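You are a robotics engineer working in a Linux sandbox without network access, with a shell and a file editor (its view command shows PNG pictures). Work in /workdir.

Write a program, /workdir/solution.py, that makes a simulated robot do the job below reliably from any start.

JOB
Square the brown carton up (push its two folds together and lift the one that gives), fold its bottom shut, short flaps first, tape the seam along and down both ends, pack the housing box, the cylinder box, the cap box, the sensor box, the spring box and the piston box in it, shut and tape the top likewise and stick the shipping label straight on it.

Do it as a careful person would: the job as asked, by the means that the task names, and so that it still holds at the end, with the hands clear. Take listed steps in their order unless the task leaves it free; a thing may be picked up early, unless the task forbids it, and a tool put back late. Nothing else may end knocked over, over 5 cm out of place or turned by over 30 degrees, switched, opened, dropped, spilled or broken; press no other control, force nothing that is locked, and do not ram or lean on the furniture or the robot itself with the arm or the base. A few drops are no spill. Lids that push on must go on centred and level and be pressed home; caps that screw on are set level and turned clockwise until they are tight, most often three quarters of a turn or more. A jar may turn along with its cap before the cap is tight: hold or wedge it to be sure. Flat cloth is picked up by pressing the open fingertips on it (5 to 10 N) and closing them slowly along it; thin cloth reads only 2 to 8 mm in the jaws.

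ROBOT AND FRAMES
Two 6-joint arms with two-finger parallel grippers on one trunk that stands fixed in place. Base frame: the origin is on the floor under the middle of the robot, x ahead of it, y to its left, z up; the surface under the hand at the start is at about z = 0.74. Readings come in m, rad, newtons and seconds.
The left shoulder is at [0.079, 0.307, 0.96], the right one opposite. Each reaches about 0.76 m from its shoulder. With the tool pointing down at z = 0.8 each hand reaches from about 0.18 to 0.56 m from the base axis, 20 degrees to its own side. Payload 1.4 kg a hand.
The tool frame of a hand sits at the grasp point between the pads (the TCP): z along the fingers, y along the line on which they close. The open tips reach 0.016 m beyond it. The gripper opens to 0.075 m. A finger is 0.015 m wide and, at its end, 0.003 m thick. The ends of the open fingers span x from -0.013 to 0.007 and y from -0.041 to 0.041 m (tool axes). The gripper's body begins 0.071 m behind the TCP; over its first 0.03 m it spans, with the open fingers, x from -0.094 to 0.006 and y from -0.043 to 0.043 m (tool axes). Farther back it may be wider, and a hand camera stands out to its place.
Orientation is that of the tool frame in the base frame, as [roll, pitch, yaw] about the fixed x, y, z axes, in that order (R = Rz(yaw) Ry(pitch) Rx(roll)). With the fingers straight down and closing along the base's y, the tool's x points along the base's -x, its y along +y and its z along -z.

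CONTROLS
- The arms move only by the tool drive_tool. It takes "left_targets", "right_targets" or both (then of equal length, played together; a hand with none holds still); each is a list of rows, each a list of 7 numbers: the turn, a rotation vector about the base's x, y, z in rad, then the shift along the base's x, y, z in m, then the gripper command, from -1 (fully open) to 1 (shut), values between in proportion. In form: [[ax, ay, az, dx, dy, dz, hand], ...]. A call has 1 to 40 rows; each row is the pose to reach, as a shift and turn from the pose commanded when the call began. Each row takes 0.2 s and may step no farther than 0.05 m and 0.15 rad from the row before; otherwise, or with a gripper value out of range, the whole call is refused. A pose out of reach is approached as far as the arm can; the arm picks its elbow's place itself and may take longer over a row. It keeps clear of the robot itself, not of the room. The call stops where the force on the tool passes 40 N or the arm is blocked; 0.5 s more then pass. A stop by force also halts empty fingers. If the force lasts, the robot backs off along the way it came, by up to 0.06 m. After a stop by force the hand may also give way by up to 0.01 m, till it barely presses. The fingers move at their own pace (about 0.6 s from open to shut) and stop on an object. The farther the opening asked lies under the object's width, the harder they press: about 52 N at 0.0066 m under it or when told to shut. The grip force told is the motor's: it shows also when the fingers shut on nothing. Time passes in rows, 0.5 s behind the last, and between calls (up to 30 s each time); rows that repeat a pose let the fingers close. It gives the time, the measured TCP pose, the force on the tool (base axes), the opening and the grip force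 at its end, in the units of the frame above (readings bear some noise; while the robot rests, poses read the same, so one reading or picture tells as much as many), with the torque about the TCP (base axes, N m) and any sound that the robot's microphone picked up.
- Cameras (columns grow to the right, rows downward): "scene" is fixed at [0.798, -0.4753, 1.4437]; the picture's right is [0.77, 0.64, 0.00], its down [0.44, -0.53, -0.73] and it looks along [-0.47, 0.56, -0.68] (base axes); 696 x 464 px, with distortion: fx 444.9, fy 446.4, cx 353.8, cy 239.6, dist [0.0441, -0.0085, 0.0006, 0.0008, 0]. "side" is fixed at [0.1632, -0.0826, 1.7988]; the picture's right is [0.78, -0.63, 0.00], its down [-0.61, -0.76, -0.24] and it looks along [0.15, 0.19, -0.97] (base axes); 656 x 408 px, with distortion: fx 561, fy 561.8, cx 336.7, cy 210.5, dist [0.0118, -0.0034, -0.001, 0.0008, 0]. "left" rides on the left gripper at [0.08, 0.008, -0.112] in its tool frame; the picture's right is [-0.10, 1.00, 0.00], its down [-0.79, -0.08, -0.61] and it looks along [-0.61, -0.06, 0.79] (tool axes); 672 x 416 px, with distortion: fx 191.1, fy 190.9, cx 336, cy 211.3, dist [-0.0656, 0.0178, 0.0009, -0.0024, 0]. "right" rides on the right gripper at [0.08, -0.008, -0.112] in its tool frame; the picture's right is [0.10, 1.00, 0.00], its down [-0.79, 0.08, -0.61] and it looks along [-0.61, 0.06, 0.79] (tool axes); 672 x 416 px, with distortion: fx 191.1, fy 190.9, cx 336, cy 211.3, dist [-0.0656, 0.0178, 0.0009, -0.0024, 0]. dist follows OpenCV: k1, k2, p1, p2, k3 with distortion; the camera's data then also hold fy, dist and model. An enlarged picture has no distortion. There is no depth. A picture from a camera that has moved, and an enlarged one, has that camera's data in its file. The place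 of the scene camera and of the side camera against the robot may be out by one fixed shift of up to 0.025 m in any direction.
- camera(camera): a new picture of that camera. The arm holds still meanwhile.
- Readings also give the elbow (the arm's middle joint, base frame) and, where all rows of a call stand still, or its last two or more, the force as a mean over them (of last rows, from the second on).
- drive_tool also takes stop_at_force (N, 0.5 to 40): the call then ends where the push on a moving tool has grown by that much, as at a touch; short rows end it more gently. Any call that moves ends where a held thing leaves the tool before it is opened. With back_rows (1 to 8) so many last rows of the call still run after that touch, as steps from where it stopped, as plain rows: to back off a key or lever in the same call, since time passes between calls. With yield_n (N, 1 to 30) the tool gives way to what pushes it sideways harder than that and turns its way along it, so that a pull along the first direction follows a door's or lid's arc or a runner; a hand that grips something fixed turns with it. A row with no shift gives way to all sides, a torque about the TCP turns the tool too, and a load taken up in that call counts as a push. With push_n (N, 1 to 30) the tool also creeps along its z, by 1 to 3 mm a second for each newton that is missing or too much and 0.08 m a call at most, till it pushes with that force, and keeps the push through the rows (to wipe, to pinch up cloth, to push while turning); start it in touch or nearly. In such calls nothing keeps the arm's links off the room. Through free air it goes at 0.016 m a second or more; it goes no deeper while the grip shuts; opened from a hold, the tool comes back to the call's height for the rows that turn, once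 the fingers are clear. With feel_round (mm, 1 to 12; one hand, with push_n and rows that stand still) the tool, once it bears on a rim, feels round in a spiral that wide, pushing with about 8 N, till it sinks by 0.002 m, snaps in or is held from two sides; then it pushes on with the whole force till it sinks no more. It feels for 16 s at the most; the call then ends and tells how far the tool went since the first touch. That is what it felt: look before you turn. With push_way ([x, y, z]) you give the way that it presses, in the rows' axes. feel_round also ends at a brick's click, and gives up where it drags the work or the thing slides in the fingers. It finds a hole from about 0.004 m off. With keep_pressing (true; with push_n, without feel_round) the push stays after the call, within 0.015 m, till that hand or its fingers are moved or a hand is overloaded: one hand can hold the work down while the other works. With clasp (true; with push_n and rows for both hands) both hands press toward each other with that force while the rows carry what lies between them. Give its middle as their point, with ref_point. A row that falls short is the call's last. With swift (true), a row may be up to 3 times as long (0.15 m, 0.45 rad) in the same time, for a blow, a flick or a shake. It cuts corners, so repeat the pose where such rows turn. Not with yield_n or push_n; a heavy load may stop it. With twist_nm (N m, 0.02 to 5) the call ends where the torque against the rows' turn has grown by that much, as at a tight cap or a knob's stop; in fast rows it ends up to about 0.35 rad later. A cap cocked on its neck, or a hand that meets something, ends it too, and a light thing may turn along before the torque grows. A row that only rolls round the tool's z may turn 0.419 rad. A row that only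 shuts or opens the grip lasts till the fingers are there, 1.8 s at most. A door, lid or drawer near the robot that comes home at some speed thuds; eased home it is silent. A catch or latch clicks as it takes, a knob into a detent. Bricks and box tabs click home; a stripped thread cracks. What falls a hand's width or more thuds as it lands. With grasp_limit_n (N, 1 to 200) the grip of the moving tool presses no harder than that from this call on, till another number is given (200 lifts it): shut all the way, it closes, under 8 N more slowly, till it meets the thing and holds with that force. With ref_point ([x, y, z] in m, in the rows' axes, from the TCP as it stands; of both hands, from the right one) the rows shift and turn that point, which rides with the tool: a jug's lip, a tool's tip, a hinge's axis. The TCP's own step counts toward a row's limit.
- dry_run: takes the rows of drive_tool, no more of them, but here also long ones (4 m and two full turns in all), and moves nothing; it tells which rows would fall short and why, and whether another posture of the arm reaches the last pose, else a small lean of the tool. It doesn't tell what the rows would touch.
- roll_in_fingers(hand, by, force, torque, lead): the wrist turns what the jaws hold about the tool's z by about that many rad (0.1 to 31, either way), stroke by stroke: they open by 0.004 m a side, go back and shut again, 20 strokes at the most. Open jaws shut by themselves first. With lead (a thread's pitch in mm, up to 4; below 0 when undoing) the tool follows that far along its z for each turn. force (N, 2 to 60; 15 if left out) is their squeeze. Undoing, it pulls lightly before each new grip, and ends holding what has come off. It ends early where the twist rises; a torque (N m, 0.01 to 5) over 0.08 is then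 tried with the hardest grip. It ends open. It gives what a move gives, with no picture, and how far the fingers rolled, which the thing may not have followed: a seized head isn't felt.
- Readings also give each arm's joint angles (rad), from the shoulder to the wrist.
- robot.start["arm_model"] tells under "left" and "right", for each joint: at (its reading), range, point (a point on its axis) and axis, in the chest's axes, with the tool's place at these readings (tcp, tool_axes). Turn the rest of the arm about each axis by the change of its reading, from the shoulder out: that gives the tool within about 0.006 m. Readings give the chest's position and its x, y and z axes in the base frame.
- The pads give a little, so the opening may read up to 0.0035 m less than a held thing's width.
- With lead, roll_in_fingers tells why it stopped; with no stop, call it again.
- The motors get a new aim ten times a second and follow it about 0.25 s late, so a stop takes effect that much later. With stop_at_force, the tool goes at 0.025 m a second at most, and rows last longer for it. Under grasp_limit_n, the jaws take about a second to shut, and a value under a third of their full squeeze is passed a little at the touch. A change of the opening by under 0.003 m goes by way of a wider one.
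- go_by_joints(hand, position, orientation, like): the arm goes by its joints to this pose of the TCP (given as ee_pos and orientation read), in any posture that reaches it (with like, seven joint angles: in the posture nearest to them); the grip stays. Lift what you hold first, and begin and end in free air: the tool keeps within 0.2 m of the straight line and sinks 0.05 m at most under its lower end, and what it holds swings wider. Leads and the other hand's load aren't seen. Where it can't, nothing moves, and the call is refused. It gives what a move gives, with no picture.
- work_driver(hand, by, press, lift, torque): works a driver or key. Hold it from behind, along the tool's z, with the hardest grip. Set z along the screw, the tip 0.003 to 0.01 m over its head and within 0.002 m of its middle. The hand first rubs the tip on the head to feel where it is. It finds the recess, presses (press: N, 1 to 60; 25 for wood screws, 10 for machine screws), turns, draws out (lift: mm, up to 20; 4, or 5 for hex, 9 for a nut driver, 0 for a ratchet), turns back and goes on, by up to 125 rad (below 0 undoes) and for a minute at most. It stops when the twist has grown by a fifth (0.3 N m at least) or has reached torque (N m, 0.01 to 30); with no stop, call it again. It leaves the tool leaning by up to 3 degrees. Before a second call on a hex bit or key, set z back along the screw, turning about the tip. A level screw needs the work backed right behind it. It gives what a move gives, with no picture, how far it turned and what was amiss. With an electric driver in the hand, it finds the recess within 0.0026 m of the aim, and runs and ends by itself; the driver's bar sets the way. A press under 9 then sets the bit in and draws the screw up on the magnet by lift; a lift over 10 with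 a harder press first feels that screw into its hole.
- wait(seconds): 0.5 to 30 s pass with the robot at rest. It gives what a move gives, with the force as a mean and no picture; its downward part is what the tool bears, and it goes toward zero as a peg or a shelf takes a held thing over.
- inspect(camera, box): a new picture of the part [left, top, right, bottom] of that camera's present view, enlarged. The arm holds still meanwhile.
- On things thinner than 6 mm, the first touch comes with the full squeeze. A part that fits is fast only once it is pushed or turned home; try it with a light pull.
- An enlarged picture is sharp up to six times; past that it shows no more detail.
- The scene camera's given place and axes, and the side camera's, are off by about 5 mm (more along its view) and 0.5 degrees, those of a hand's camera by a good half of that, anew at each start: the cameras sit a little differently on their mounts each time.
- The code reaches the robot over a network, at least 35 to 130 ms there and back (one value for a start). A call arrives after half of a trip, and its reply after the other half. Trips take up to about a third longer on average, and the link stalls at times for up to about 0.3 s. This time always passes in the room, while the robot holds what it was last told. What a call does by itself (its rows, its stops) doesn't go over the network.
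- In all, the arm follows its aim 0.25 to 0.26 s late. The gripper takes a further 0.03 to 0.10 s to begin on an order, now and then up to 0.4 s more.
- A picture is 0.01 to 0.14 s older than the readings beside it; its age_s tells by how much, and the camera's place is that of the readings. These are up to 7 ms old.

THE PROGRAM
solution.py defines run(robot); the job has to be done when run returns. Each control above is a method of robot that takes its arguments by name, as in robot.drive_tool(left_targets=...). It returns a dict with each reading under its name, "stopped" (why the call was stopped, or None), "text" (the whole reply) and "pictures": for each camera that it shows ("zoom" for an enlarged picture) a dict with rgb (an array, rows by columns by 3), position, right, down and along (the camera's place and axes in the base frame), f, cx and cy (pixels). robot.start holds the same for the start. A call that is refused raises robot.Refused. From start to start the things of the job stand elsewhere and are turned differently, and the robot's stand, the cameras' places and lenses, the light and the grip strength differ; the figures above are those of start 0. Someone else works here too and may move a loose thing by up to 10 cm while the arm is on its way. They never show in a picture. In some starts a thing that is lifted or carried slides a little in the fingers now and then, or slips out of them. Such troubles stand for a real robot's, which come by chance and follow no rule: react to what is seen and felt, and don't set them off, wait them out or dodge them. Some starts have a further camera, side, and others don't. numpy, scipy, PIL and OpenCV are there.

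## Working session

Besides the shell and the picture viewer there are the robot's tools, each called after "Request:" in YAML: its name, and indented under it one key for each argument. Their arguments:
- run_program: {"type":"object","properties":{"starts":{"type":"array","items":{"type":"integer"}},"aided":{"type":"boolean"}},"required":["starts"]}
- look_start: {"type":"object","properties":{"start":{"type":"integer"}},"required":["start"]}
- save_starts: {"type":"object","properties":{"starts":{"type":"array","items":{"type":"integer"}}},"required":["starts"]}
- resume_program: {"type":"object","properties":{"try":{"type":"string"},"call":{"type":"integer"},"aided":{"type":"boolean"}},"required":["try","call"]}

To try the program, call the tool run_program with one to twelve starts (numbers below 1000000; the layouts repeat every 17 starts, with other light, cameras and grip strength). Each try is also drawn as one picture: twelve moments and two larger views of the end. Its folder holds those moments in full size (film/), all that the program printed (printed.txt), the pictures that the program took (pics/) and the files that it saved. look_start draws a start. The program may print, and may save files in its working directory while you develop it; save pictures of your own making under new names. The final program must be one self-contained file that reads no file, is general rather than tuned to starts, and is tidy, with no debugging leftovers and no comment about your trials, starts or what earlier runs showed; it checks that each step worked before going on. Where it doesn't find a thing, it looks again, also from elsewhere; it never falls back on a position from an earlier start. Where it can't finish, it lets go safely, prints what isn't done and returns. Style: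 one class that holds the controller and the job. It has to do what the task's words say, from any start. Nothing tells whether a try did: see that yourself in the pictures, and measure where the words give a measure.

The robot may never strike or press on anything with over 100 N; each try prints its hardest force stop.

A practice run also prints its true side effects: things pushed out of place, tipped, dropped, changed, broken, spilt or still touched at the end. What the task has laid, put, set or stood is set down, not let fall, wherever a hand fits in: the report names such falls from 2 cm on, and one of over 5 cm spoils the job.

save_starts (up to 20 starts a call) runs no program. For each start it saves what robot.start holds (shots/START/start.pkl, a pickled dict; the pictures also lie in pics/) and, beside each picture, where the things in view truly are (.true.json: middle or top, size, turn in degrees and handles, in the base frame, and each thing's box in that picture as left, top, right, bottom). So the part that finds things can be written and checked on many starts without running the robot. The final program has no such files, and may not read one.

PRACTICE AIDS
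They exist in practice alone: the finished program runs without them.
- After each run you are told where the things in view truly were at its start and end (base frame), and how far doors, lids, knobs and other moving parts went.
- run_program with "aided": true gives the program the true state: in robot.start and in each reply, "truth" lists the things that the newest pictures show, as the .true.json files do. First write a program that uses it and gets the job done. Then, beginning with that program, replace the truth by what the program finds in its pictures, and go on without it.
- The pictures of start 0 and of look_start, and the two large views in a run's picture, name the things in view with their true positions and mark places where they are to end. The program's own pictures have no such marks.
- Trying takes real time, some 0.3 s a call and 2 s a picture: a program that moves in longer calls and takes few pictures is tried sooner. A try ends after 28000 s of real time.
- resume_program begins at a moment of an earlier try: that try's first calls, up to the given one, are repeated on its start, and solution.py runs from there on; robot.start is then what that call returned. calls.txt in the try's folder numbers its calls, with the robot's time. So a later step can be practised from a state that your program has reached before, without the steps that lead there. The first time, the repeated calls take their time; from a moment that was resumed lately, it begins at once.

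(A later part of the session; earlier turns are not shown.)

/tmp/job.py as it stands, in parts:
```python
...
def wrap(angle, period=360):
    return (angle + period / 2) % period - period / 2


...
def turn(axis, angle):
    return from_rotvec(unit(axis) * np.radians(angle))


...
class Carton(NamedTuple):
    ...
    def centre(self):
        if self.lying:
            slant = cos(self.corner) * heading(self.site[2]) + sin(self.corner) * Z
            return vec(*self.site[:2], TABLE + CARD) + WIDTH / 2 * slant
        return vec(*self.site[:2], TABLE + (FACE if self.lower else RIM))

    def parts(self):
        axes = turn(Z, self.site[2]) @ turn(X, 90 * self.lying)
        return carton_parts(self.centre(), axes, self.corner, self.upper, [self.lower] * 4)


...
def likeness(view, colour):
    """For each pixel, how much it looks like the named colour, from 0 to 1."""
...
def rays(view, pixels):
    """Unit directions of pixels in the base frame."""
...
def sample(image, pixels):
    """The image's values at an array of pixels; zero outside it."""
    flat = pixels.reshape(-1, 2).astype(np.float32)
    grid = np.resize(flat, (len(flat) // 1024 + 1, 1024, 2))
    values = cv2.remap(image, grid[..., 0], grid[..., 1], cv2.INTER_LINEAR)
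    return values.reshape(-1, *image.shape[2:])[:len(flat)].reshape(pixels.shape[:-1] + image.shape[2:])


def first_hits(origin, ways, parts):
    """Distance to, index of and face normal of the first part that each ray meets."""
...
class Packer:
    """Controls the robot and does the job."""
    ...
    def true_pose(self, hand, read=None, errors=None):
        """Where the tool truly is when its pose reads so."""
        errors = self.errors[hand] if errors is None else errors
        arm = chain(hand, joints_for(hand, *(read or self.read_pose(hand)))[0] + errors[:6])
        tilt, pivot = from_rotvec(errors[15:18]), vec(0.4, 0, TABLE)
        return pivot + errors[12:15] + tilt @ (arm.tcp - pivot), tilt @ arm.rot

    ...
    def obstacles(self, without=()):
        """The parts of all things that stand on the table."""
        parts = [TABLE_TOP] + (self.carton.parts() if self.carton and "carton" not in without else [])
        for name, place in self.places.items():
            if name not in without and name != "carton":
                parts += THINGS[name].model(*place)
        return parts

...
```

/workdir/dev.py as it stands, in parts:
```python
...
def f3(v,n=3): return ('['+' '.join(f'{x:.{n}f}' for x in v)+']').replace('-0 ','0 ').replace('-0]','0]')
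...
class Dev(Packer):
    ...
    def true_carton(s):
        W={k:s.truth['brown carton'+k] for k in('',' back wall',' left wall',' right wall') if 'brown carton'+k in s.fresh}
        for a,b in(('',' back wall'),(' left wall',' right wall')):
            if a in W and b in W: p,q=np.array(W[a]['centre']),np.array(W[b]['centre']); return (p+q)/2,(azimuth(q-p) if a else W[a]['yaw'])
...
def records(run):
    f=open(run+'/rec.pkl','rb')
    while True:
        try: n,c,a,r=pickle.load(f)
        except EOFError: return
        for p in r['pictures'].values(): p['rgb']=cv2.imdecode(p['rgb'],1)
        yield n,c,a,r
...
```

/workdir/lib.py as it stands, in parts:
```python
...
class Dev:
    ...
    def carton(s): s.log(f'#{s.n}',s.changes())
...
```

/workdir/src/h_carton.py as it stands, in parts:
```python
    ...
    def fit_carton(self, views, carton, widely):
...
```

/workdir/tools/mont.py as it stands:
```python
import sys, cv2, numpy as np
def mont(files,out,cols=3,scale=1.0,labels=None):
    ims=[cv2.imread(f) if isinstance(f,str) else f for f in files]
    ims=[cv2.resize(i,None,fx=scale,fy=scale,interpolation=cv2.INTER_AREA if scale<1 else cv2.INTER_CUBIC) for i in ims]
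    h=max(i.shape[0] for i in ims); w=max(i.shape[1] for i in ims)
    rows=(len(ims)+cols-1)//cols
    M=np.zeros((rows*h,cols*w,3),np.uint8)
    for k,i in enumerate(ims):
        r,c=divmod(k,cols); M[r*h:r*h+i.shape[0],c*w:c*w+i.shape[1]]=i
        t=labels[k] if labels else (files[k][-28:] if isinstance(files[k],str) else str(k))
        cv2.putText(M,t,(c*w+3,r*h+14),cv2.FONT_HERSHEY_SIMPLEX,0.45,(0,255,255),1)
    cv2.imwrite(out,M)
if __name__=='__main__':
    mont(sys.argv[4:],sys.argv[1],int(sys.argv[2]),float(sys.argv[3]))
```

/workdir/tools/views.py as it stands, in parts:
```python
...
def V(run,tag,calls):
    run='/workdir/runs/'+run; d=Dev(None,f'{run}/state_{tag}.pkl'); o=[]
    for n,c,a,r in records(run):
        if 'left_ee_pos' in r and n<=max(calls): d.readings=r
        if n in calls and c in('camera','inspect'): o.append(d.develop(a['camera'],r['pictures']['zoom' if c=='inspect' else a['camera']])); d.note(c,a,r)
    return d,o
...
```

```bash
cd /workdir; cat dev.py; cat /tmp/whole.py; cat tools/res.sh; cat tools/views.py; cat tools/sum.py
```

```text
"""dev wrapper: builds job from src/, logs calls, compares with truth, saves state for resume"""
import sys,os,glob,pickle,json,time,traceback,copy
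os.environ.setdefault('OMP_NUM_THREADS','1'); os.environ.setdefault('OPENBLAS_NUM_THREADS','1')
SRC=''.join(open(_f).read() for _f in sorted(glob.glob('/workdir/src/*.py'))); open('job.py','w').write(SRC); exec(compile(SRC,os.path.abspath('job.py'),'exec'))
def f3(v,n=3): return ('['+' '.join(f'{x:.{n}f}' for x in v)+']').replace('-0 ','0 ').replace('-0]','0]')
Load.__new__.__defaults__=(None,)
def restore(s,res):
    s.unsure=set(); s.done={'survey'}; s.outcomes=(); s.gun_home=None; s.__dict__.update(pickle.load(open(res,'rb')))
    s.aims={h:a if a.load.centre is not None else a._replace(load=NO_LOAD) for h,a in s.aims.items()}
class Dev(Packer):
    def __init__(s,robot,res=None):
        s.fh=open('log.txt','w'); s.rec=open('rec.pkl','wb'); s.n=0; s.truth={}; s.seen={}; s.t0=time.time(); s.npic=0
        if res:
            restore(s,res); s.robot=robot
        else:
            super().__init__(robot); s.note('start',{},robot.start)
    def log(s,*a): print(*a,file=s.fh,flush=True)
    def keep(s,tag):
        pickle.dump({k:v for k,v in s.__dict__.items() if k not in('robot','fh','rec','t0','npic','V','chunk','after','roller','stop','maxfail','nfail')},open(f'state_{tag}.pkl','wb'))
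        s.log(f'=== {tag} call {s.n} t={s.readings["time_s"]:.0f} real={time.time()-s.t0:.0f} cpu={time.process_time():.0f}')
    def note(s,control,a,r):
        pickle.dump((s.n,control,a,{**r,'pictures':{k:{**p,'rgb':cv2.imencode('.png',p['rgb'])[1]} for k,p in (r.get('pictures') or {}).items() if control in('start','camera','inspect')}}),s.rec); s.rec.flush()
        o=[]
        if control not in('camera','inspect'): s.fresh=set()
        for t in r.get('truth') or []:
            k=t['name']; s.truth[k]=t; s.fresh.add(k)
            if 'now' in t:
                a=''.join(w[0] if w!='back' else 'k' for w in k.split()[2:]); b=t['now']
                if a not in('kw','rw') and abs(s.seen.get(a,0)-b)>1.5: o.append(f'{a}={b:.0f}'); s.seen[a]=b
            elif 'centre' in t and 'hose' not in k:
                a=k.split()[-1] if 'box' not in k else k.split()[0]; b=np.r_[np.array(t['centre'])*1e3,t['yaw'],t['tilt']]
                if k in s.seen and np.abs(s.seen[k]-b).max()>2.5: o.append(a+f3(b,0)); s.seen[k]=b
                s.seen.setdefault(k,b)
        if any(x.startswith('carton') for x in o): o=[x for x in o if not x.startswith(tuple(BOXES))]
        return ' '.join(o)
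    def call(s,control,**a):
        r=super().call(control,**a); s.n+=1; s.extra=s.note(control,a,r)
        ex=[l[:160] for l in r['text'].split('\n') if l and not l.startswith(('stops so far','left_','right_','chest','time_s','left joints allow','right joints allow','taken','hardest press','head pan'))]
        if ex and control=='drive_tool': s.extra+=' !! '+' | '.join(ex)
        if control!='drive_tool' and s.extra: s.log(f'#{s.n}',s.extra)
        return r
    chunk=40
    def drive(s,steps):
        n=len(next(iter(steps.values()))); k=40 if any(f.name=='travel' for f in traceback.extract_stack()) else s.chunk
        for i in range(0,n,k): s.drive1({h:P[i:i+k] for h,P in steps.items()})
    after=None
    def drive1(s,steps):
        try: super().drive(steps)
        finally:
            fr=[f for f in traceback.extract_stack() if f.filename.endswith('job.py') and f.name not in('move','travel','drive','settle')] or traceback.extract_stack()[-3:-2]
            o=f'#{s.n} {fr[-1].name[:7]}'
            for h,P in steps.items():
                p,R=s.true_pose(h); a=P[-1]; F=np.array(s.readings[h+'_force']); e=(p+R@a.at-a.pos-a.rot@a.at)*1e3
                o+=f' {h[0].upper()}'+(f'e{f3(e,0)}' if abs(e).max()>3 else '')+(f'F{f3(F,0)}' if abs(F).max()>4 else '')
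                if s.readings[h+'_grip_force']>3 and s.opening(h)>.0002: o+=f" op{s.opening(h)*1e3:.1f}"
            if s.after==s.roller: s.roller(' '.join(re.findall('heard: (.*)',s.extra)))
            elif not(fr[-1].name in('survey','park','approach') and not s.extra):
                s.log(o,s.extra)
                if s.after: s.after()
    def fit_carton(s,views,carton,widely):
        c,sh=super().fit_carton(views,carton,widely); o=f'   fit{len(views)}{"W"*widely} {sh:.2f} {f3(c.site*[1e3,1e3,1],0)} c{c.corner:.0f} {f3(c.upper,0)}'
        t=s.true_carton()
        if t: o+=' err'+f3(np.r_[(c.centre()-t[0]-s.gauge)*1e3,wrap(c.site[2]-t[1],180)],0)
        if sh>.45: s.log(o)
        s.npic+=1; cv2.imwrite(f'fit{s.n}_{s.npic}.jpg',np.hstack([crop(v,c.parts(),c.centre(),.24,360) for v in views])); return c,sh
    def true_carton(s):
        W={k:s.truth['brown carton'+k] for k in('',' back wall',' left wall',' right wall') if 'brown carton'+k in s.fresh}
        for a,b in(('',' back wall'),(' left wall',' right wall')):
            if a in W and b in W: p,q=np.array(W[a]['centre']),np.array(W[b]['centre']); return (p+q)/2,(azimuth(q-p) if a else W[a]['yaw'])
    def plan(s,recipes,site,*a,**k):
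        t=time.time(); p=super().plan(recipes,site,*a,**k)
        if (p.margin<.006 or k.get('roaming')) and 'spy' not in recipes[0].steps.__qualname__: s.log(f'   plan {" ".join(r.steps.__qualname__[:7] for r in recipes)} m{p.margin*1e3:.0f}',f3(p.site*[1e3,1e3,1],0) if k.get('roaming') else '',f'{time.time()-t:.0f}s')
        return p
    def stages(s,*names):
        for n in names:
            try: getattr(s,n.split('-')[0])(*n.split('-')[1:]) if isinstance(n,str) else n()
            except Exception as e:
                s.log('FAIL',n,repr(e) if isinstance(e,RuntimeError) else repr(e)+' '.join(f'{f.name}:{f.lineno}' for f in traceback.extract_tb(e.__traceback__))); s.keep('fail'); s.carton and s.watch(s.carton.centre(),.25); return False
            if n=='survey': s.compare()
            s.keep(n if isinstance(n,str) else n.__name__)
        return True
    gauge=np.zeros(3); nstage=0; stop=None
    def attempt(s,action):
        n='-'.join([action.func.__name__,*action.args]) if isinstance(action,partial) else action.__name__
        if n==s.stop: raise SystemExit
        def act():
            try: action()
            except Exception as e:
                s.log('FAIL',n,repr(e)[:200],' '.join(f'{f.name}:{f.lineno}' for f in traceback.extract_tb(e.__traceback__)[1:5 if isinstance(e,RuntimeError) else 20])); s.nfail=getattr(s,'nfail',0)+1; s.keep(f'fail{s.n}')
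                if s.nfail>s.maxfail: s.carton and s.watch(s.carton.centre(),.25); raise SystemExit
                raise
        ok=super().attempt(act)
        if ok and n=='survey': s.compare()
        if ok: s.keep(n+(str(s.n) if n=='recover' or os.path.exists(f'state_{n}.pkl') else ''))
        return ok
    maxfail=3
    def work(s):
        if type(s).__name__=='Dev': sys.stdout=open(os.devnull,'w')
        try: super().work(); s.log('END',[w for w,_ in s.undone()][:1])
        except SystemExit: s.log('STOPPED')
    def tape_profile(s,views):
        p=super().tape_profile(views); s.log('   tape',f3(p[[0,1,2,3,8,13,18,23,24,25,26]]*100,0),f'min{np.nanmin(p)*100:.0f}'); cv2.imwrite(f'tape{s.n}.png',unroll(s,views)); return p
    def true_grasp(s,hand,views,parts,grasp):
        g=super().true_grasp(hand,views,parts,grasp); s.log('   grasp',f3((g[0]-grasp[0])*1e3,0),f3(np.degrees(to_rotvec(g[1]@grasp[1].T)),0)); return g
    def fingertip(s,h):
        p=super().fingertip(h)
        if traceback.extract_stack()[-2].name=='square_up': s.log(f'   touch {h} {(p[2]-TABLE)*1e3:.1f}')
        return p
    def gun_grasp(s): s.grasp=super().gun_grasp(); return s.grasp
    def roller(s,x=''):
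        a=s.aims['right']; p,R=s.true_pose('right'); g=getattr(s,'grasp',GUN_GRASP); G=R@g[1].T; C=turn(Z,-s.carton.site[2]); top=s.carton.centre()+FACE*Z
        o=f"#{s.n} {x} tilt{np.degrees(np.arctan2(-G[2,0],(C@G)[0,0])):.0f} ax{f3(np.degrees(C@G[:,2])[::2],0)} aim{f3(C@(a.pos+a.rot@a.at-top)*1e3,0)} is{f3(C@(p+R@a.at-top)*1e3,0)}"
        if 'red tape gun' in s.fresh: o+=' true-est'+f3(C@(s.truth['red tape gun']['centre']+s.gauge-p+G@g[0])*1e3,0)
        s.log(o)
    def compare(s):
        t=s.truth.get('brown carton back wall')
        if t: s.gauge=np.r_[(s.places['carton']+.075*heading(s.places['carton'][2])-t['centre'])[:2],0]
        o=''
        for n,p in s.places.items():
            t=s.truth.get({'carton':'brown carton','gun':'red tape gun','label':'shipping label','board':'order board'}.get(n,n+' box'))
            if t:
                c=np.array(t['centre'])+(.075*heading(t['yaw']) if n=='carton' else 0)
                o+=f' {n[:3]}'+f3(np.r_[(p[:2]-c[:2])*1e3,wrap(p[2]-t['yaw']-(90 if n=='label' else 0),360 if n in('gun','label') else 180)],0)
        s.log('err',o)
def paint(v,parts,dim=True):
    im=np.ascontiguousarray((v['rgb']*((.7+.3*v['free'][...,None]) if dim else 1))[...,::-1].astype(np.uint8))
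    if parts:
        o=outline(v,parts)
        for p,i in zip(o.pixel,o.inner): cv2.circle(im,tuple(np.round(p).astype(int).tolist()),1,(255,0,255) if i else (0,0,255),-1)
    return im
def records(run):
    f=open(run+'/rec.pkl','rb')
    while True:
        try: n,c,a,r=pickle.load(f)
        except EOFError: return
        for p in r['pictures'].values(): p['rgb']=cv2.imdecode(p['rgb'],1)
        yield n,c,a,r
class Replay:
    Refused=ValueError
    def __init__(s,run): s.it=records(run); s.start=next(s.it)[3]
    def __getattr__(s,k):
        def f(**a):
            n,c,_,r=next(s.it); assert c==k,(n,c,k); return r
        return f
def crop(v,parts,p,r,size=260):
    c=project(v,p)[0]; k=size/2/(r*v['focal'][0]/max(.05,(p-v['pose'][0])@v['pose'][1][:,2]))
    im=cv2.warpAffine(np.ascontiguousarray((v['rgb']*(.8+.2*v['free'][...,None]))[...,::-1]),np.array([[k,0,size/2-k*c[0]],[0,k,size/2-k*c[1]]]),(size,size),flags=cv2.INTER_CUBIC).clip(0,255).astype(np.uint8)
    if parts:
        o=outline(v,parts)
        for q,i in zip((o.pixel-c)*k+size/2,o.inner): cv2.circle(im,tuple(np.round(q).astype(int).tolist()),1,(255,255,0) if i else (255,0,255),-1)
    return im
def roll(d,x,z,tilt,along=0,up=0,y=-.003,**how):
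    a=holding(GUN_LOAD,d.grasp,vec(x,y,d.carton.centre()[2]+FACE+z),turn(Y,tilt)@turn(X,90),ROLLER,vec(along,0,up))
    d.move(*at_site(d.carton.site,[Step(right=a,**{'pace':.006,**how})]))
def shot(d,p,r,cams=('scene','side'),size=300):
    p=d.carton.centre()+turn(Z,d.carton.site[2])@vec(*p)
    vs=[v for v in d.watch(p,r) if v['camera'] in cams]+[d.look(h) for h in HANDS if h in cams]
    d.V=getattr(d,'V',[])+[np.vstack([(255*(crop(v,None,p,r,size)/255)**.75).astype(np.uint8) for v in vs])]; cv2.imwrite('/workdir/v/a.png',np.hstack(d.V))
def unroll(d,views,c=None):
    """the seam's band, unrolled: left wall, top, right wall; best view of each"""
    c=c or d.carton; o=[]; R=turn(Z,c.site[2]); top=c.centre()+FACE*Z
    vv=np.arange(.06,-.06,-.001)[:,None,None]*Y
    for n,P in((-X,-END*X+np.arange(-.09,0,.001)[:,None]*Z),(Z,np.arange(-END,END,.001)[:,None]*X),(X,END*X-np.arange(0,.09,.001)[:,None]*Z)):
        Q=top+(P+vv)@R.T; m=Q.mean((0,1))
        v=max(views,key=lambda v:sample(v['free'],project(v,Q)).mean()**3*min(v['focal'][0],900)*((v['pose'][0]-m)@R@n)/np.linalg.norm(v['pose'][0]-m)**2)
        im=sample(v['rgb'],project(v,Q)); im=(im*150/np.median(im[...,0])).clip(0,255); im[:4,::10]=255; o+=[im,0*im[:,:2]]
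    return np.hstack(o)[...,::-1].astype(np.uint8)
def tips(d):
    def f(x=''):
        C=turn(Z,-d.carton.site[2]); o=f'#{d.n}'; O=vec(*d.carton.site[:2],TABLE)
        for h in HANDS:
            a=d.aims[h]; p,R=d.true_pose(h); o+=f' {h[0].upper()}{f3(C@(p+R@a.at-O)*1e3,0)}z{(a.pos+a.rot@a.at-O)[2]*1e3:.0f} F{f3((C@d.readings[h+"_force"])[::2],0)}'
        t=d.truth['brown carton']; w=[d.truth['brown carton '+k+' wall']['now'] for k in('left','right') if 'brown carton '+k+' wall' in d.fresh]
        d.log(o,f"c{f3(C@(t['centre']+d.gauge-O)*1e3,0)} y{wrap(t['yaw']-d.carton.site[2]):.0f} t{t['tilt']:.0f} w{f3(w[:1],1)}")
    d.roller=d.after=f
def walls(d):
    def f(x=''):
        T=d.truth; o=f'#{d.n}'
        c={k:np.array(T['brown carton'+k]['centre'])+d.gauge for k in('',' back wall',' left wall',' right wall')}
        up=unit(c[' back wall']-c['']); u=unit(c[' right wall']-c[' left wall']); ax=unit(cross(up,u)); n=cross(ax,up)
        for h in HANDS:
            a=d.aims[h]; p,R=d.true_pose(h); q=p+R@a.at-c[f' {h} wall']
            o+=f' {h[0].upper()}{f3(np.array([q@n,q@ax,q@up])*1e3,0)} F{f3(turn(Z,-d.carton.site[2])@d.readings[h+"_force"],0)}'
        d.log(o,f"z{(c[''][2]+c[' back wall'][2])/2*1e3:.0f} t{np.degrees(np.arcsin(-ax[2])):.0f} c{np.degrees(np.arccos(up@u)):.0f}",sum('brown carton'+k in d.fresh for k in c))
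    d.roller=d.after=f
def _span(s):
    v=Packer.span(s); C=turn(Z,-s.carton.site[2]); O=vec(*s.carton.site[:2],TABLE)
    s.log(f'   span{v*1e3:.0f}',*[f3(C@(p+R@CORNER-O)*1e3,1) for p,R in map(s.true_pose,HANDS)]); return v
Dev.span=_span
def true_roller(T):
    """roller centre relative to the true top centre of the carton, and the gun's true tilt"""
    g=T['red tape gun']; c=np.array(g['centre']); h=np.array(g['handles'][0])-c
    f,b=(np.array(T['brown carton'+k]['centre']) for k in('',' back wall')); psi=wrap(T['brown carton']['yaw']+50,180)-50; C=turn(Z,-psi); h=C@h
    tilt=np.degrees(np.arctan2(h[2],-h[0]))+HANDLE_OFF
    return C@(c-(f+b)/2)-FACE*Z+turn(Y,tilt)@turn(X,90)@ROLLER,tilt
HANDLE_OFF=10.5
import sys; sys.path.insert(0,'/workdir')
from dev import *
def run(robot):
    d=Dev(robot); d.stop=STOP; d.maxfail=2; d.work()
# res.sh RUN STATE STOP [maxfail] [chunk]
(cat /tmp/res.py; echo "STATE='$1/state_$2.pkl'; STOP='$3'; MAXF=${4:-0}; CHUNK=${5:-40}") > /workdir/solution.py; grep "=== $2 " /workdir/runs/$1/log.txt
"""rebuild the views of a run: V(run,tag,calls) with the state kept under tag"""
import sys; sys.path.insert(0,'/workdir')
import os; os.makedirs('/tmp/mock',exist_ok=True); os.chdir('/tmp/mock')
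from dev import *
def V(run,tag,calls):
    run='/workdir/runs/'+run; d=Dev(None,f'{run}/state_{tag}.pkl'); o=[]
    for n,c,a,r in records(run):
        if 'left_ee_pos' in r and n<=max(calls): d.readings=r
        if n in calls and c in('camera','inspect'): o.append(d.develop(a['camera'],r['pictures']['zoom' if c=='inspect' else a['camera']])); d.note(c,a,r)
    return d,o
def show(views,parts,p,r,size=400,cols=4):
    I=[crop(v,parts,p,r,size) for v in views]; I+=[0*I[0]]*(-len(I)%min(cols,len(I)))
    cv2.imwrite('/workdir/v/a.png',np.vstack([np.hstack(I[i:i+cols]) for i in range(0,len(I),cols)]))
"""short summary of the logs of a batch"""
import sys,glob,re
for r in sorted(glob.glob(f'/workdir/runs/{sys.argv[1]}*'),key=lambda r:int(r.split('start')[1])):
    L=open(r+'/log.txt').read().split('\n'); st=[l for l in L if l.startswith('===')]; n=int(r.split('start')[1])
    print(f'--- {r[14:]} (L{n%17})',st[-1][4:] if st else '',L[-2][:40])
    for l in L:
        if l.startswith('FAIL'): f=re.sub(r"RuntimeError|; the commanded pose.*'|[(')]",'',l[5:])[:170]
        elif l.startswith('=== fail'): print('  #'+l.split()[3],f)
        elif re.match(r'=== (?!recover)\S+\d call',l): print('  again',l.split()[1])
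```

```bash
cd /workdir; sed -n 330,352p src/c_vision.py; for r in runs/085_start*; do echo "-- $r"; awk '/^ +fit[0-9]W? .*\[[0-9-]+ ([4-9][0-9]|1[0-9][0-9]) [0-9-]+ ([4-9][0-9]|1[0-9][0-9])\]/{printf "%s %s %s %s %s %s %s|", last, $1,$2,$7,$8,$9,$10; last=""} /^#/{last="\n"$1} ' $r/log.txt | head -8; echo; done | cut -c1-170 | head -70
```

```text
        return np.concatenate([misses(view, parts, edges, pose_of and pose_of(x))
                               for view, (edges, _) in zip(views, seen)])

    def residuals(x):
        return np.r_[gaps(x) / noise, whiten @ (x - guess)]

    x = guess
    for reach in reaches:
        for view in views if pose_of else ():
            view["pose"] = pose_of(x)
        seen = [sightings(view, model(x), reach, screens) for view in views]
        inner = np.concatenate([edges.inner for edges, _ in seen])
        blur = np.concatenate([1 / edges.scale for edges, _ in seen])
        noise = np.hypot(reach / 3, blur) * np.where(inner, 2, 1)
        x = least_squares(residuals, x, steps, 1, np.r_[np.full(len(noise), 0.7), np.full(len(x), np.inf)])
    now = residuals(x)
    good = np.abs(gaps(x)) < np.hypot(0.002, blur)
    slopes = np.column_stack([residuals(x + step) - now for step in np.diag(steps)]) / steps
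    slopes = slopes[np.r_[good, np.ones(len(x), bool)]]
    return x, np.linalg.inv(slopes.T @ slopes), np.sum(good & ~inner) / (sum(n for _, n in seen) + 4)


def search(views, model, middle, radius, yaws, screens=(), step=0.006):
-- runs/085_start68

#148 fit4 0.63 [78 85 92 86]| fit4 0.56 [96 58 90 50]| fit4W 0.64 [78 85 92 86]| fit4W 0.56 [88 57 91 49]|
#189 fit4 0.75 [76 86 93 86]| fit4 0.62 [77 58 88 64]| fit4 0.70 [79 86 95 83]|
#205 fit4 0.48 [90 94 97 99]|
#385 fit4 0.73 [87 95 94 92]| fit4 0.70 [97 57 92 58]|
#401 fit4 0.58 [84 92 78 93]| fit4 0.68 [82 48 86 51]| fit4W 0.58 [84 92 78 93]| fit4W 0.68 [82 48 86 51]| fit4 0.68 [82 49 73 49]|
#419 fit4 0.69 [90 97 85 94]| fit4 0.67 [94 57 84 59]| fit4 0.67 [93 57 84 62]| fit4W 0.69 [90 97 85 94]| fit4W 0.67 [94 57 84 59]| fit4W 0.67 [93 57 84 62]|
-- runs/085_start69

#146 fit4 0.72 [83 91 90 90]| fit4 0.67 [89 59 92 80]| fit4W 0.73 [83 92 90 90]| fit4W 0.67 [89 59 92 80]|
#186 fit4 0.88 [95 82 88 82]| fit4 0.77 [90 60 86 64]| fit4 0.79 [97 83 79 84]|
#202 fit4 0.48 [99 111 82 95]|
#368 fit4 0.83 [79 100 91 94]| fit4 0.81 [91 59 93 74]| fit4 0.74 [95 45 82 74]|
#412 fit4 0.82 [80 85 82 82]| fit4 0.76 [84 58 87 71]|
#429 fit3 0.78 [75 92 84 79]|
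#434 fit4 0.81 [79 86 78 81]|
-- runs/085_start71

-- runs/085_start73

#130 fit4 0.67 [85 94 89 89]| fit4 0.54 [97 59 93 53]| fit4 0.52 [94 93 96 42]| fit4W 0.67 [85 94 89 89]| fit4W 0.57 [97 59 91 53]|
#173 fit4 0.69 [85 83 88 83]| fit4 0.66 [87 60 90 68]| fit4W 0.73 [83 83 88 85]| fit4W 0.67 [89 60 90 71]| fit4 0.68 [77 85 84 84]|
#397 fit4 0.67 [82 92 87 88]| fit4 0.78 [99 58 91 44]|
#403 fit4 0.80 [101 51 91 50]| fit4 0.76 [90 51 86 49]|
#419 fit4 0.78 [83 92 83 87]| fit4 0.77 [102 58 91 44]| fit4 0.75 [108 93 91 44]| fit4 0.76 [103 58 87 43]|
#460 fit4 0.78 [82 85 80 84]| fit4 0.74 [102 58 87 69]|
#477 fit3 0.66 [84 96 81 99]|

-- runs/085_start78

#132 fit4 0.65 [77 89 90 83]| fit4 0.65 [95 58 89 77]| fit4 0.58 [95 89 96 54]| fit4W 0.65 [77 89 90 83]| fit4W 0.65 [95 58 89 77]| fit4W 0.58 [95 89 96 54]|
#173 fit4 0.76 [89 85 90 82]| fit4 0.68 [88 59 85 69]| fit4 0.80 [90 86 90 82]|
-- runs/085_start80

-- runs/085_start81

#146 fit4 0.55 [79 85 89 85]| fit4 0.52 [100 56 91 52]| fit4W 0.55 [79 87 89 85]| fit4W 0.56 [85 56 92 53]|
#152 fit4 0.75 [83 49 88 52]| fit4 0.53 [93 50 92 48]|
#168 fit4 0.60 [90 93 80 93]| fit4 0.60 [94 56 91 48]| fit4 0.63 [95 56 91 47]| fit4W 0.60 [90 93 80 93]| fit4W 0.64 [94 56 90 49]| fit4W 0.63 [95 56 91 46]|
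#174 fit4 0.73 [94 51 92 51]| fit4 0.63 [92 51 92 49]|
#190 fit4 0.65 [76 86 80 83]| fit4 0.65 [94 55 91 48]| fit4 0.60 [77 86 91 46]| fit4 0.65 [94 55 91 48]| fit4W 0.65 [76 86 80 83]| fit4W 0.65 [94 55 91 48]| fit4W 0.60 [7
-- runs/085_start82
```

```bash
cd /workdir; cat > /tmp/c1.py <<'E'
import sys; sys.path.insert(0,'/workdir/tools')
from views import *
def coverage(view, parts, others, middle):
    grid = np.stack(np.meshgrid(*(np.arange(1, size, 3) for size in view["free"].shape[::-1])), -1).reshape(-1, 2)
    eye, ways = view["pose"][0], rays(view, grid)
    which = first_hits(eye, ways, [*parts, *others])[1]
    backed = first_hits(eye, ways, [p for p in others if p.colour == "card"])[1] >= 0
    like = (2 * sample(likeness(view, "card"), grid) - 1) * (sample(view["free"], grid) > 0.9)
    area = (3 * np.linalg.norm(middle - eye) / view["focal"][0]) ** 2 * (ways @ view["pose"][1][:, 2]) ** 3
    return (like * area)[(which >= 0) & (which < len(parts)) & ~backed].sum()
for run,tag,n in [('085_start81','fail146',146),('085_start81','fail146',152),('085_start81','fail168',168),('085_start81','fail168',174),('085_start73','fail397',397),('085_start73','fail397',403),('085_start73','seal-top',460),('085_start69','seal-top',368),('085_start69','seal-top',412),('085_start78','seal-bottom',132)]:
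    try: d,vs=V(run,tag,range(n-3,n+1))
    except Exception as e: print(run,tag,e); continue
    T=d.truth; print(run,n,[v['camera'] for v in vs],{''.join(w[0] for w in k.split()[2:]):round(t['now']) for k,t in T.items() if 'flap' in k and ('long' in k or 'front' in k or 'back' in k)})
    tc=d.true_carton(); site=d.carton.site.copy()
    if tc: site[:2]=(tc[0]+d.gauge)[:2]; site[2]+=wrap(tc[1]-site[2],180)
    for far,near in ((90,90),(50,50),(90,35)):
        c,sh=Packer.fit_carton(d,vs,d.carton._replace(site=site,upper=(90,far,90,near)),False)
        cov=[coverage(v,c.parts(),d.obstacles(['carton'])[1:],c.centre())*1e3 for v in vs]
        if far==near==90: c0=np.array(cov)
        print('   ',far,near,f'{sh:.2f}',f3(c.upper[1::2],0),f3(cov-c0,1),f'{sum(cov-c0):.1f}')
E
ls runs/085_start81/*.pkl runs/085_start73/state_fail* | tr '\n' ' '; time python3 /tmp/c1.py
```

```text
runs/085_start73/state_fail363.pkl runs/085_start73/state_fail402.pkl runs/085_start81/rec.pkl runs/085_start81/state_fail151.pkl runs/085_start81/state_fail173.pkl runs/085_start81/state_fail195.pkl runs/085_start81/state_recover160.pkl runs/085_start81/state_recover182.pkl runs/085_start81/state_square_up.pkl runs/085_start81/state_stand_up.pkl runs/085_start81/state_survey.pkl runs/085_start81/state_tuck_bottom.pkl 085_start81 fail146 [Errno 2] No such file or directory: '/workdir/runs/085_start81/state_fail146.pkl'
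085_start81 fail146 [Errno 2] No such file or directory: '/workdir/runs/085_start81/state_fail146.pkl'
085_start81 fail168 [Errno 2] No such file or directory: '/workdir/runs/085_start81/state_fail168.pkl'
085_start81 fail168 [Errno 2] No such file or directory: '/workdir/runs/085_start81/state_fail168.pkl'
085_start73 fail397 [Errno 2] No such file or directory: '/workdir/runs/085_start73/state_fail397.pkl'
085_start73 fail397 [Errno 2] No such file or directory: '/workdir/runs/085_start73/state_fail397.pkl'
085_start73 460 ['right'] {'fbf': 90, 'bbf': 90, 'btf': 90, 'ftf': 90}
    90 90 0.56 [90 90] [0.0] 0.0
    50 50 0.58 [50 50] [0.0] 0.0
    90 35 0.60 [90 35] [0.0] 0.0
085_start69 368 [] {'fbf': 90, 'bbf': 90, 'btf': 90, 'ftf': 90}Traceback (most recent call last):
  File "/tmp/c1.py", line 18, in <module>
    c,sh=Packer.fit_carton(d,vs,d.carton._replace(site=site,upper=(90,far,90,near)),False)
         ~~~~~~~~~~~~~~~~~^^^^^^^^^^^^^^^^^^^^^^^^^^^^^^^^^^^^^^^^^^^^^^^^^^^^^^^^^^^^^^^^
  File "/tmp/mock/job.py", line 1690, in fit_carton
    x, share = self.refind(views, lambda x: shaped(x).parts(), np.r_[carton.site, carton.corner, carton.upper],
               ~~~~~~~~~~~^^^^^^^^^^^^^^^^^^^^^^^^^^^^^^^^^^^^^^^^^^^^^^^^^^^^^^^^^^^^^^^^^^^^^^^^^^^^^^^^^^^^^
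                           spread, self.obstacles(["carton", "board"])[1:], widely)
                           ^^^^^^^^^^^^^^^^^^^^^^^^^^^^^^^^^^^^^^^^^^^^^^^^^^^^^^^^
  File "/tmp/mock/job.py", line 1676, in refind
    found = [fit(views, model, guess, spread, screens=screens)[::2]]
             ~~~^^^^^^^^^^^^^^^^^^^^^^^^^^^^^^^^^^^^^^^^^^^^^^
  File "/tmp/mock/job.py", line 547, in fit
    inner = np.concatenate([edges.inner for edges, _ in seen])
ValueError: need at least one array to concatenate

real	0m2.976s
user	0m2.720s
sys	0m0.208s
```

```bash
cd /workdir; python3 - <<'E'
s=open('/tmp/c1.py').read()
import re
s=re.sub(r"for run,tag,n in \[.*\]:", "for run,tag,n in [('085_start81','fail151',146),('085_start81','fail151',155),('085_start81','fail173',168),('085_start81','fail173',177),('085_start73','fail402',397),('085_start73','fail402',406),('085_start73','seal-top',462),('085_start69','seal-top',368),('085_start69','seal-top',414),('085_start78','seal-bottom',132),('085_start78','seal-bottom',175)]:",s)
s=s.replace('range(n-3,n+1)','range(n+1,n+6)')
open('/tmp/c1.py','w').write(s)
E
time python3 /tmp/c1.py
```

```text
085_start81 146 ['scene', 'side', 'left', 'right'] {'fbf': 90, 'bbf': 90, 'btf': 0, 'ftf': 0}
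    90 90 0.56 [88 86] [0.0 0.0 0.0 0.0] 0.0
    50 50 0.53 [56 51] [0.0 -2.2 -0.8 0.1] -2.9
    90 35 0.49 [90 49] [0.0 -1.2 -0.1 -0.4] -1.7
085_start81 155 ['scene', 'side', 'left', 'right'] {'fbf': 53, 'bbf': 53, 'btf': 0, 'ftf': 0}
    90 90 0.67 [71 86] [0.0 0.0 0.0 0.0] 0.0
    50 50 0.75 [49 52] [0.0 1.6 0.6 1.2] 3.4
    90 35 0.71 [68 52] [0.0 1.3 0.1 0.1] 1.5
085_start81 168 ['scene', 'side', 'left', 'right'] {'fbf': 90, 'bbf': 91, 'btf': 0, 'ftf': 1}
    90 90 0.59 [92 93] [0.0 0.0 0.0 0.0] 0.0
    50 50 0.64 [56 49] [-0.0 -2.2 -0.7 -0.1] -3.0
    90 35 0.54 [93 47] [0.0 -1.4 -0.1 -0.2] -1.7
085_start81 177 ['scene', 'side', 'left', 'right'] {'fbf': 54, 'bbf': 54, 'btf': 0, 'ftf': 1}
    90 90 0.66 [60 84] [0.0 0.0 0.0 0.0] 0.0
    50 50 0.73 [51 51] [-0.0 0.9 0.3 1.6] 2.9
    90 35 0.66 [59 51] [0.0 1.2 0.2 1.0] 2.3
085_start73 397 ['scene', 'side', 'left', 'right'] {'fbf': 90, 'bbf': 90, 'btf': 90, 'ftf': 90}
    90 90 0.68 [92 94] [0.0 0.0 0.0 0.0] 0.0
    50 50 0.74 [58 44] [-0.0 0.1 -0.3 -0.1] -0.4
    90 35 0.67 [91 43] [-0.0 0.1 -0.1 -0.2] -0.4
085_start73 406 ['scene', 'side', 'left', 'right'] {'fbf': 90, 'bbf': 90, 'btf': 52, 'ftf': 53}
    90 90 0.71 [63 89] [0.0 0.0 0.0 0.0] 0.0
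    50 50 0.80 [51 50] [-0.1 0.1 0.6 2.2] 2.8
    90 35 0.66 [88 50] [-0.0 0.0 -0.8 1.3] 0.5
085_start73 462 ['scene', 'side', 'left', 'right'] {'fbf': 90, 'bbf': 90, 'btf': 90, 'ftf': 90}
    90 90 0.78 [85 84] [0.0 0.0 0.0 0.0] 0.0
    50 50 0.74 [58 68] [-0.0 0.0 -1.1 -0.9] -2.0
    90 35 0.71 [85 44] [-0.0 -0.1 -0.6 -1.2] -1.8
085_start69 368 ['scene', 'side', 'left', 'right'] {'fbf': 90, 'bbf': 90, 'btf': 90, 'ftf': 90}
    90 90 0.83 [93 89] [0.0 0.0 0.0 0.0] 0.0
    50 50 0.79 [59 84] [0.1 -0.1 -0.4 -0.2] -0.5
    90 35 0.78 [93 34] [-0.1 -0.2 -0.5 -0.5] -1.2
085_start69 414 ['scene', 'side', 'left', 'right'] {'fbf': 90, 'bbf': 90, 'btf': 90, 'ftf': 90}
    90 90 0.83 [85 82] [0.0 0.0 0.0 0.0] 0.0
    50 50 0.78 [58 71] [-0.2 -0.2 -1.0 -0.3] -1.7
    90 35 0.68 [86 40] [-0.3 -0.2 -0.1 -1.4] -2.1
085_start78 132 ['scene', 'side', 'left', 'right'] {'bbf': 90, 'fbf': 91, 'btf': 0, 'ftf': 1}
    90 90 0.65 [89 83] [0.0 0.0 0.0 0.0] 0.0
    50 50 0.64 [58 77] [-0.7 -0.5 -0.7 0.4] -1.4
    90 35 0.60 [89 54] [-0.5 -0.4 0.1 0.4] -0.4
085_start78 175 ['scene', 'side', 'left', 'right'] {'bbf': 90, 'fbf': 90, 'btf': 0, 'ftf': 1}
    90 90 0.76 [85 82] [0.0 0.0 0.0 0.0] 0.0
    50 50 0.69 [59 70] [-1.3 -1.5 -1.4 0.1] -4.1
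    90 35 0.68 [86 43] [-1.5 -1.8 -0.3 -0.3] -3.9
real	0m32.609s
user	0m32.138s
sys	0m0.402s
```

```bash
cd /workdir; ls runs/085_start73/fit40[12]* runs/085_start81/fit15* runs/085_start69/fit41*; python3 tools/mont.py v/a.png 1 0.8 $(ls runs/085_start73/fit402* | head -1) $(ls runs/085_start81/fit151* | head -1) $(ls runs/085_start69/fit41* | head -1)
```

```text
runs/085_start69/fit419_84.jpg
runs/085_start69/fit419_85.jpg
runs/085_start73/fit402_100.jpg
runs/085_start73/fit402_95.jpg
runs/085_start73/fit402_96.jpg
runs/085_start73/fit402_97.jpg
runs/085_start73/fit402_98.jpg
runs/085_start73/fit402_99.jpg
runs/085_start81/fit151_32.jpg
runs/085_start81/fit151_33.jpg
runs/085_start81/fit151_34.jpg
runs/085_start81/fit151_35.jpg
runs/085_start81/fit151_36.jpg
runs/085_start81/fit151_37.jpg
runs/085_start81/fit151_38.jpg
runs/085_start81/fit151_39.jpg
runs/085_start81/fit151_40.jpg
runs/085_start81/fit151_41.jpg
runs/085_start81/fit151_42.jpg
runs/085_start81/fit151_43.jpg
```

View /workdir/v/a.png

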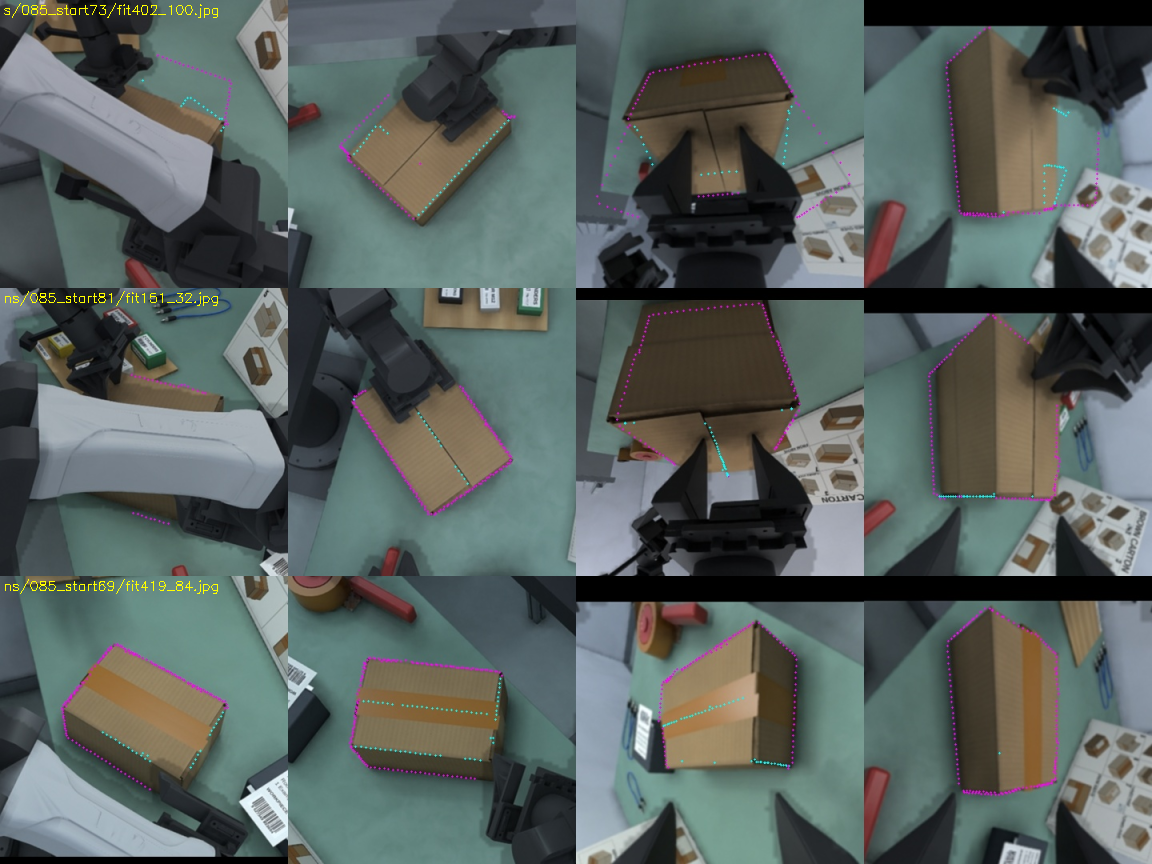

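```bash
cd /workdir; grep -n "" runs/085_start73/log.txt | sed -n '/=== tuck_top/,/=== fail402/p' | grep -v "fit[0-9]" | cut -d: -f2- | cut -c1-200; echo; sed -n '/=== tuck_top/,/grasp/p' runs/085_start69/log.txt | grep -v "fit[0-9]" | cut -c1-200 | head -16
```

```text
=== tuck_top call 334 t=976 real=1243 cpu=137
   plan shuttin taping. labelli towing. m1 [451 -170 -53] 28s
#340 perform L op2.6 housing[394 -32 762 96 0] cylinder[336 -40 764 100 0] spring[326 8 796 101 2]
#341 perform LF[-10 9 -3] carton[500 -126 787 -56 90]
   plan shuttin m1  3s
#354 perform L op2.7 R carton[496 -129 789 -55 90]
#355 perform Le[7 -7 24]F[-2 5 11] op12.2 R carton[495 -136 805 -55 97] ltf=72 ftf=11 lw=90 rtf=77
#356 perform Le[-18 15 -16]F[-3 1 11] Re[15 5 5] carton[473 -168 787 -43 90] ltf=80 ftf=-8 rtf=66
#357 perform Le[0 30 -11]F[4 2 18] Re[-4 0 -7] ltf=87 ftf=-1
#358 perform Le[-1 30 -11]F[4 2 19] R 
FAIL seal-top RuntimeError('the long flaps did not shut') seal:1868
=== fail363 call 363 t=1097 real=1413 cpu=182
#364 let_go LF[-4 6 -3] R ltf=68
=== recover373 call 373 t=1141 real=1449 cpu=184
   plan shuttin taping. labelli towing. m-5 [456 -136 -50] 27s
#379 perform L op2.7 ftf=0
#380 perform L carton[511 -85 787 -50 90]
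   plan shuttin m-2  2s
#393 perform L op2.5 R ftf=3
#394 perform L op2.5 RF[-6 1 -2] spring[426 -179 795 135 0] ltf=85 ftf=39 rtf=86
#395 perform Le[-8 19 -10]F[-6 5 13] R carton[507 -85 787 -49 90] ltf=90 ktf=4 ftf=90 rtf=90
#396 perform Le[-15 16 -8]F[0 -1 18] RF[-4 1 0] carton[510 -82 787 -47 90] ktf=90
#397 perform Le[-15 16 -8]F[1 1 18] RF[6 0 1] 
FAIL seal-top RuntimeError('the long flaps did not shut') seal:1868
=== fail402 call 402 t=1259 real=1605 cpu=219

=== tuck_top call 344 t=951 real=1189 cpu=137
   plan shuttin taping. labelli towing. m6 [445 -165 -52] 21s
#350 perform L op2.7 cylinder[328 -33 764 105 0]
#351 perform LF[-9 7 -3] carton[495 -116 787 -54 90]
   plan shuttin m5  3s
#364 perform L op2.6 R ftf=2
#365 perform Le[-1 3 -2]F[0 0 4] op2.6 R ltf=88 ftf=39 rtf=83
#366 perform Le[-12 15 -7]F[-8 7 10] R carton[492 -115 787 -53 90] ltf=90 ktf=4 ftf=90 rtf=90
#367 perform Le[-13 17 -8]F[-2 3 17] Re[10 -1 -2] carton[496 -112 787 -50 90] ktf=90
#368 perform Le[-13 17 -8]F[-3 3 17] R 
   plan taking_ m-11  0s
#378 take Re[-4 0 0] op21.9 gun[389 -502 771 -76 2]
#379 take RF[0 0 -7] op21.8 gun[391 -501 842 -76 2]
#380 tape Re[-3 4 -2]F[1 -1 -4] op21.8 gun[546 -302 1004 -62 88]
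   grasp [-8 0 -3] [0 3 0]
```

```bash
cd /workdir; cat > /tmp/c2.py <<'E'
import sys; sys.path.insert(0,'/workdir/tools')
from views import *
for run,tag,calls in (('085_start73','fail363',(353,354,355)),('085_start73','fail402',(393,394)),('085_start69','seal-top',(364,365))):
    d=Dev(None,f'/workdir/runs/{run}/state_{tag}.pkl')
    for n,c,a,r in records('/workdir/runs/'+run):
        if n in calls:
            d.readings=r; T={t['name']:t for t in r['truth']}
            f,b=(np.array(T['brown carton'+k]['centre'])+d.gauge for k in('',' back wall')); C=turn(Z,-(wrap(T['brown carton']['yaw']+50,180)-50)); O=(f+b)/2
            o=f'{run} {n} rows{len(a.get("left_targets",[]))} '+' '.join(f"{''.join(w[0] if w!='back' else 'k' for w in k.split()[2:])}={t['now']:.0f}" for k,t in T.items() if 'top' in k or 'left wall' in k)
            for h in HANDS:
                p,R=d.true_pose(h); o+=f' {h[0]}{f3(C@(p-O)*1e3,0)} z{f3(C@R[:,2],2)} F{f3(C@r[h+"_force"],0)}'
            print(o)
            print('    ',' '.join(k[:3]+f3(C@(np.array(T[k+' box']['centre'])+d.gauge-O)*1e3,0) for k in BOXES if k+' box' in T))
E
python3 /tmp/c2.py; ls runs/085_start73/film | head -20; sed -n '353,357p' runs/085_start73/calls.txt | cut -c1-100
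```

```text
00_0s.png
01_48s.png
02_99s.png
03_154s.png
04_248s.png
05_375s.png
06_469s.png
07_664s.png
08_930s.png
09_1183s.png
10_1391s.png
11_1574s.png
353 1061.1 s camera
354 1064.5 s drive_tool
355 1073.2 s drive_tool
356 1082.6 s drive_tool
357 1091.2 s drive_toolTraceback (most recent call last):
  File "/tmp/c2.py", line 11, in <module>
    p,R=d.true_pose(h); o+=f' {h[0]}{f3(C@(p-O)*1e3,0)} z{f3(C@R[:,2],2)} F{f3(C@r[h+"_force"],0)}'
        ~~~~~~~~~~~^^^
  File "/tmp/mock/job.py", line 1248, in true_pose
    arm = chain(hand, joints_for(hand, *(read or self.read_pose(hand)))[0] + errors[:6])
                                                 ~~~~~~~~~~~~~~^^^^^^
  File "/tmp/mock/job.py", line 1239, in read_pose
    return (vec(*self.readings[hand + "_ee_pos"]),
                 ~~~~~~~~~~~~~^^^^^^^^^^^^^^^^^^
KeyError: 'left_ee_pos'
```

```bash
cd /workdir; sed -i 's/(353,354,355)/(354,355)/' /tmp/c2.py; python3 /tmp/c2.py
```

```text
085_start73 354 rows9 ltf=68 ftf=1 ktf=0 lw=87 rtf=66 l[-95 77 105] z[0.92 0.01 -0.40] F[2 -1 1] r[-54 -23 158] z[-0.60 0.15 -0.79] F[2 2 0]
     hou[56 29 -25] cyl[54 -30 -23] cap[-38 -31 -22] sen[-33 29 -27] spr[6 -32 9] pis[-1 30 3]
085_start73 355 rows40 ltf=72 ktf=-1 ftf=11 lw=90 rtf=77 l[-92 52 108] z[0.94 0.25 -0.23] F[-5 1 11] r[-34 -49 149] z[-0.51 0.26 -0.82] F[-2 -2 0]
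     hou[58 33 -21] cyl[53 -24 -26] cap[-39 -32 -26] sen[-32 28 -25] spr[5 -35 5] pis[0 33 7]
085_start73 393 rows9 ltf=68 ftf=3 ktf=-1 lw=90 rtf=66 l[-96 76 103] z[0.91 0.01 -0.41] F[2 -1 1] r[-53 -26 157] z[-0.60 0.15 -0.79] F[1 2 0]
     hou[63 20 -25] cyl[59 -37 -23] cap[-33 -46 -22] sen[-26 19 -28] spr[17 -47 8] pis[6 24 3]
085_start73 394 rows40 ltf=85 ktf=-2 lw=90 ftf=39 rtf=86 l[-97 39 89] z[0.91 0.26 -0.32] F[0 0 3] r[-38 -47 157] z[-0.56 0.19 -0.81] F[-5 -4 -2]
     hou[64 22 -25] cyl[60 -36 -23] cap[-31 -46 -22] sen[-26 19 -28] spr[18 -47 8] pis[6 24 3]
085_start69 364 rows9 ltf=67 ftf=2 ktf=1 lw=88 rtf=67 l[-97 77 103] z[0.91 0.01 -0.40] F[0 -1 2] r[-52 -27 159] z[-0.60 0.13 -0.79] F[1 1 1]
     hou[55 31 -25] cyl[53 -31 -23] cap[-40 -32 -22] sen[-34 26 -27] spr[5 -31 9] pis[-1 30 4]
085_start69 365 rows40 ltf=88 ktf=-1 ftf=39 lw=88 rtf=83 l[-98 41 90] z[0.91 0.25 -0.32] F[0 0 4] r[-34 -51 158] z[-0.53 0.21 -0.82] F[2 3 0]
     hou[54 32 -25] cyl[53 -30 -23] cap[-41 -32 -22] sen[-33 27 -27] spr[5 -31 9] pis[-1 30 4]
```

```bash
cd /workdir; for r in runs/062* runs/069*; do echo $r; grep -h "ltf=8\|rtf=8\|ltf=9\|ltf=7" $r/log.txt | cut -c1-150 | tail -n +3| head -8; done; sed -n '/^def hand_balls/,/^def /p' src/b_arm.py; grep -n "TIP =\|CORNER\|JOINT_GIVE\|TOOL_GIVE" src/b_arm.py
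```

```text
runs/062_start22
runs/069_start22
#354 perform Le[-4 3 -9]F[2 -1 6] R carton[499 -107 787 -52 90] ktf=4 ltf=93 ftf=66 rtf=87
#355 perform Le[-10 19 -11]F[-2 3 14] R housing[497 -178 762 125 0] cylinder[451 -216 764 130 0] cap[393 -144 765 124 2] piston[463 -134 791 -51 7] lt
def hand_balls(opening):
    """The hand as balls (x, y, z, radius) in the tool frame; the last four are its camera."""
    balls = []
    for side in (1, -1):
        for x, z, r in ((0.003, 0.012, 0.004), (-0.005, 0.012, 0.004), (0.002, 0.001, 0.006),
                        (-0.013, 0.002, 0.006), (0, -0.013, 0.008), (-0.024, -0.011, 0.008),
                        (-0.003, -0.031, 0.011), (-0.022, -0.03, 0.011), (-0.04, -0.028, 0.01),
                        (-0.005, -0.056, 0.014), (-0.03, -0.055, 0.014), (-0.055, -0.05, 0.014),
                        (-0.079, -0.058, 0.014)):
            balls.append((x, side * (opening / 2 + r - 0.002), z, r))
        balls += [(x, side * 0.026, -0.084, 0.018) for x in (-0.01, -0.033, -0.056, -0.079)]
    balls += [(-0.01, 0, -0.084, 0.018), (-0.079, 0, -0.088, 0.018)]
    balls += [(-0.044, 0, z, 0.034) for z in (-0.11, -0.138, -0.166)]
    balls += [(0.005, 0, -0.122, 0.01), (0.03, 0, -0.122, 0.01), (0.055, 0, -0.122, 0.01), (0.086, 0, -0.12, 0.019)]
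    return np.array(balls)


def placed(balls, pos, rot):
10:JOINT_GIVE, TOOL_GIVE = 0.3, 0.115
15:TIP = vec(0, 0, 0.016)
16:CORNER = vec(0.007, 0, 0.016)
19:FINGERTIP = vec(0.004, 0.0399, 0.0124)
```

```bash
cd /workdir; for r in runs/062* runs/063*; do echo $r; cut -c1-170 $r/log.txt | grep -v "fit[0-9]" | sed -n '/#34[6-9]/,/#361/p' | head -16; done
```

```text
runs/062_start22
#347 move L op2.5 R 
#348 move L op2.5 R 
#351 move RF[1 0 6] ltf=98 ktf=-6
#354 move LF[1 -1 4] op2.5 ftf=41
#357 move RF[4 0 0] ltf=88 ktf=-1 rtf=83
#358 move R 
=== half call 360 t=1035 real=205
runs/063_start22
```

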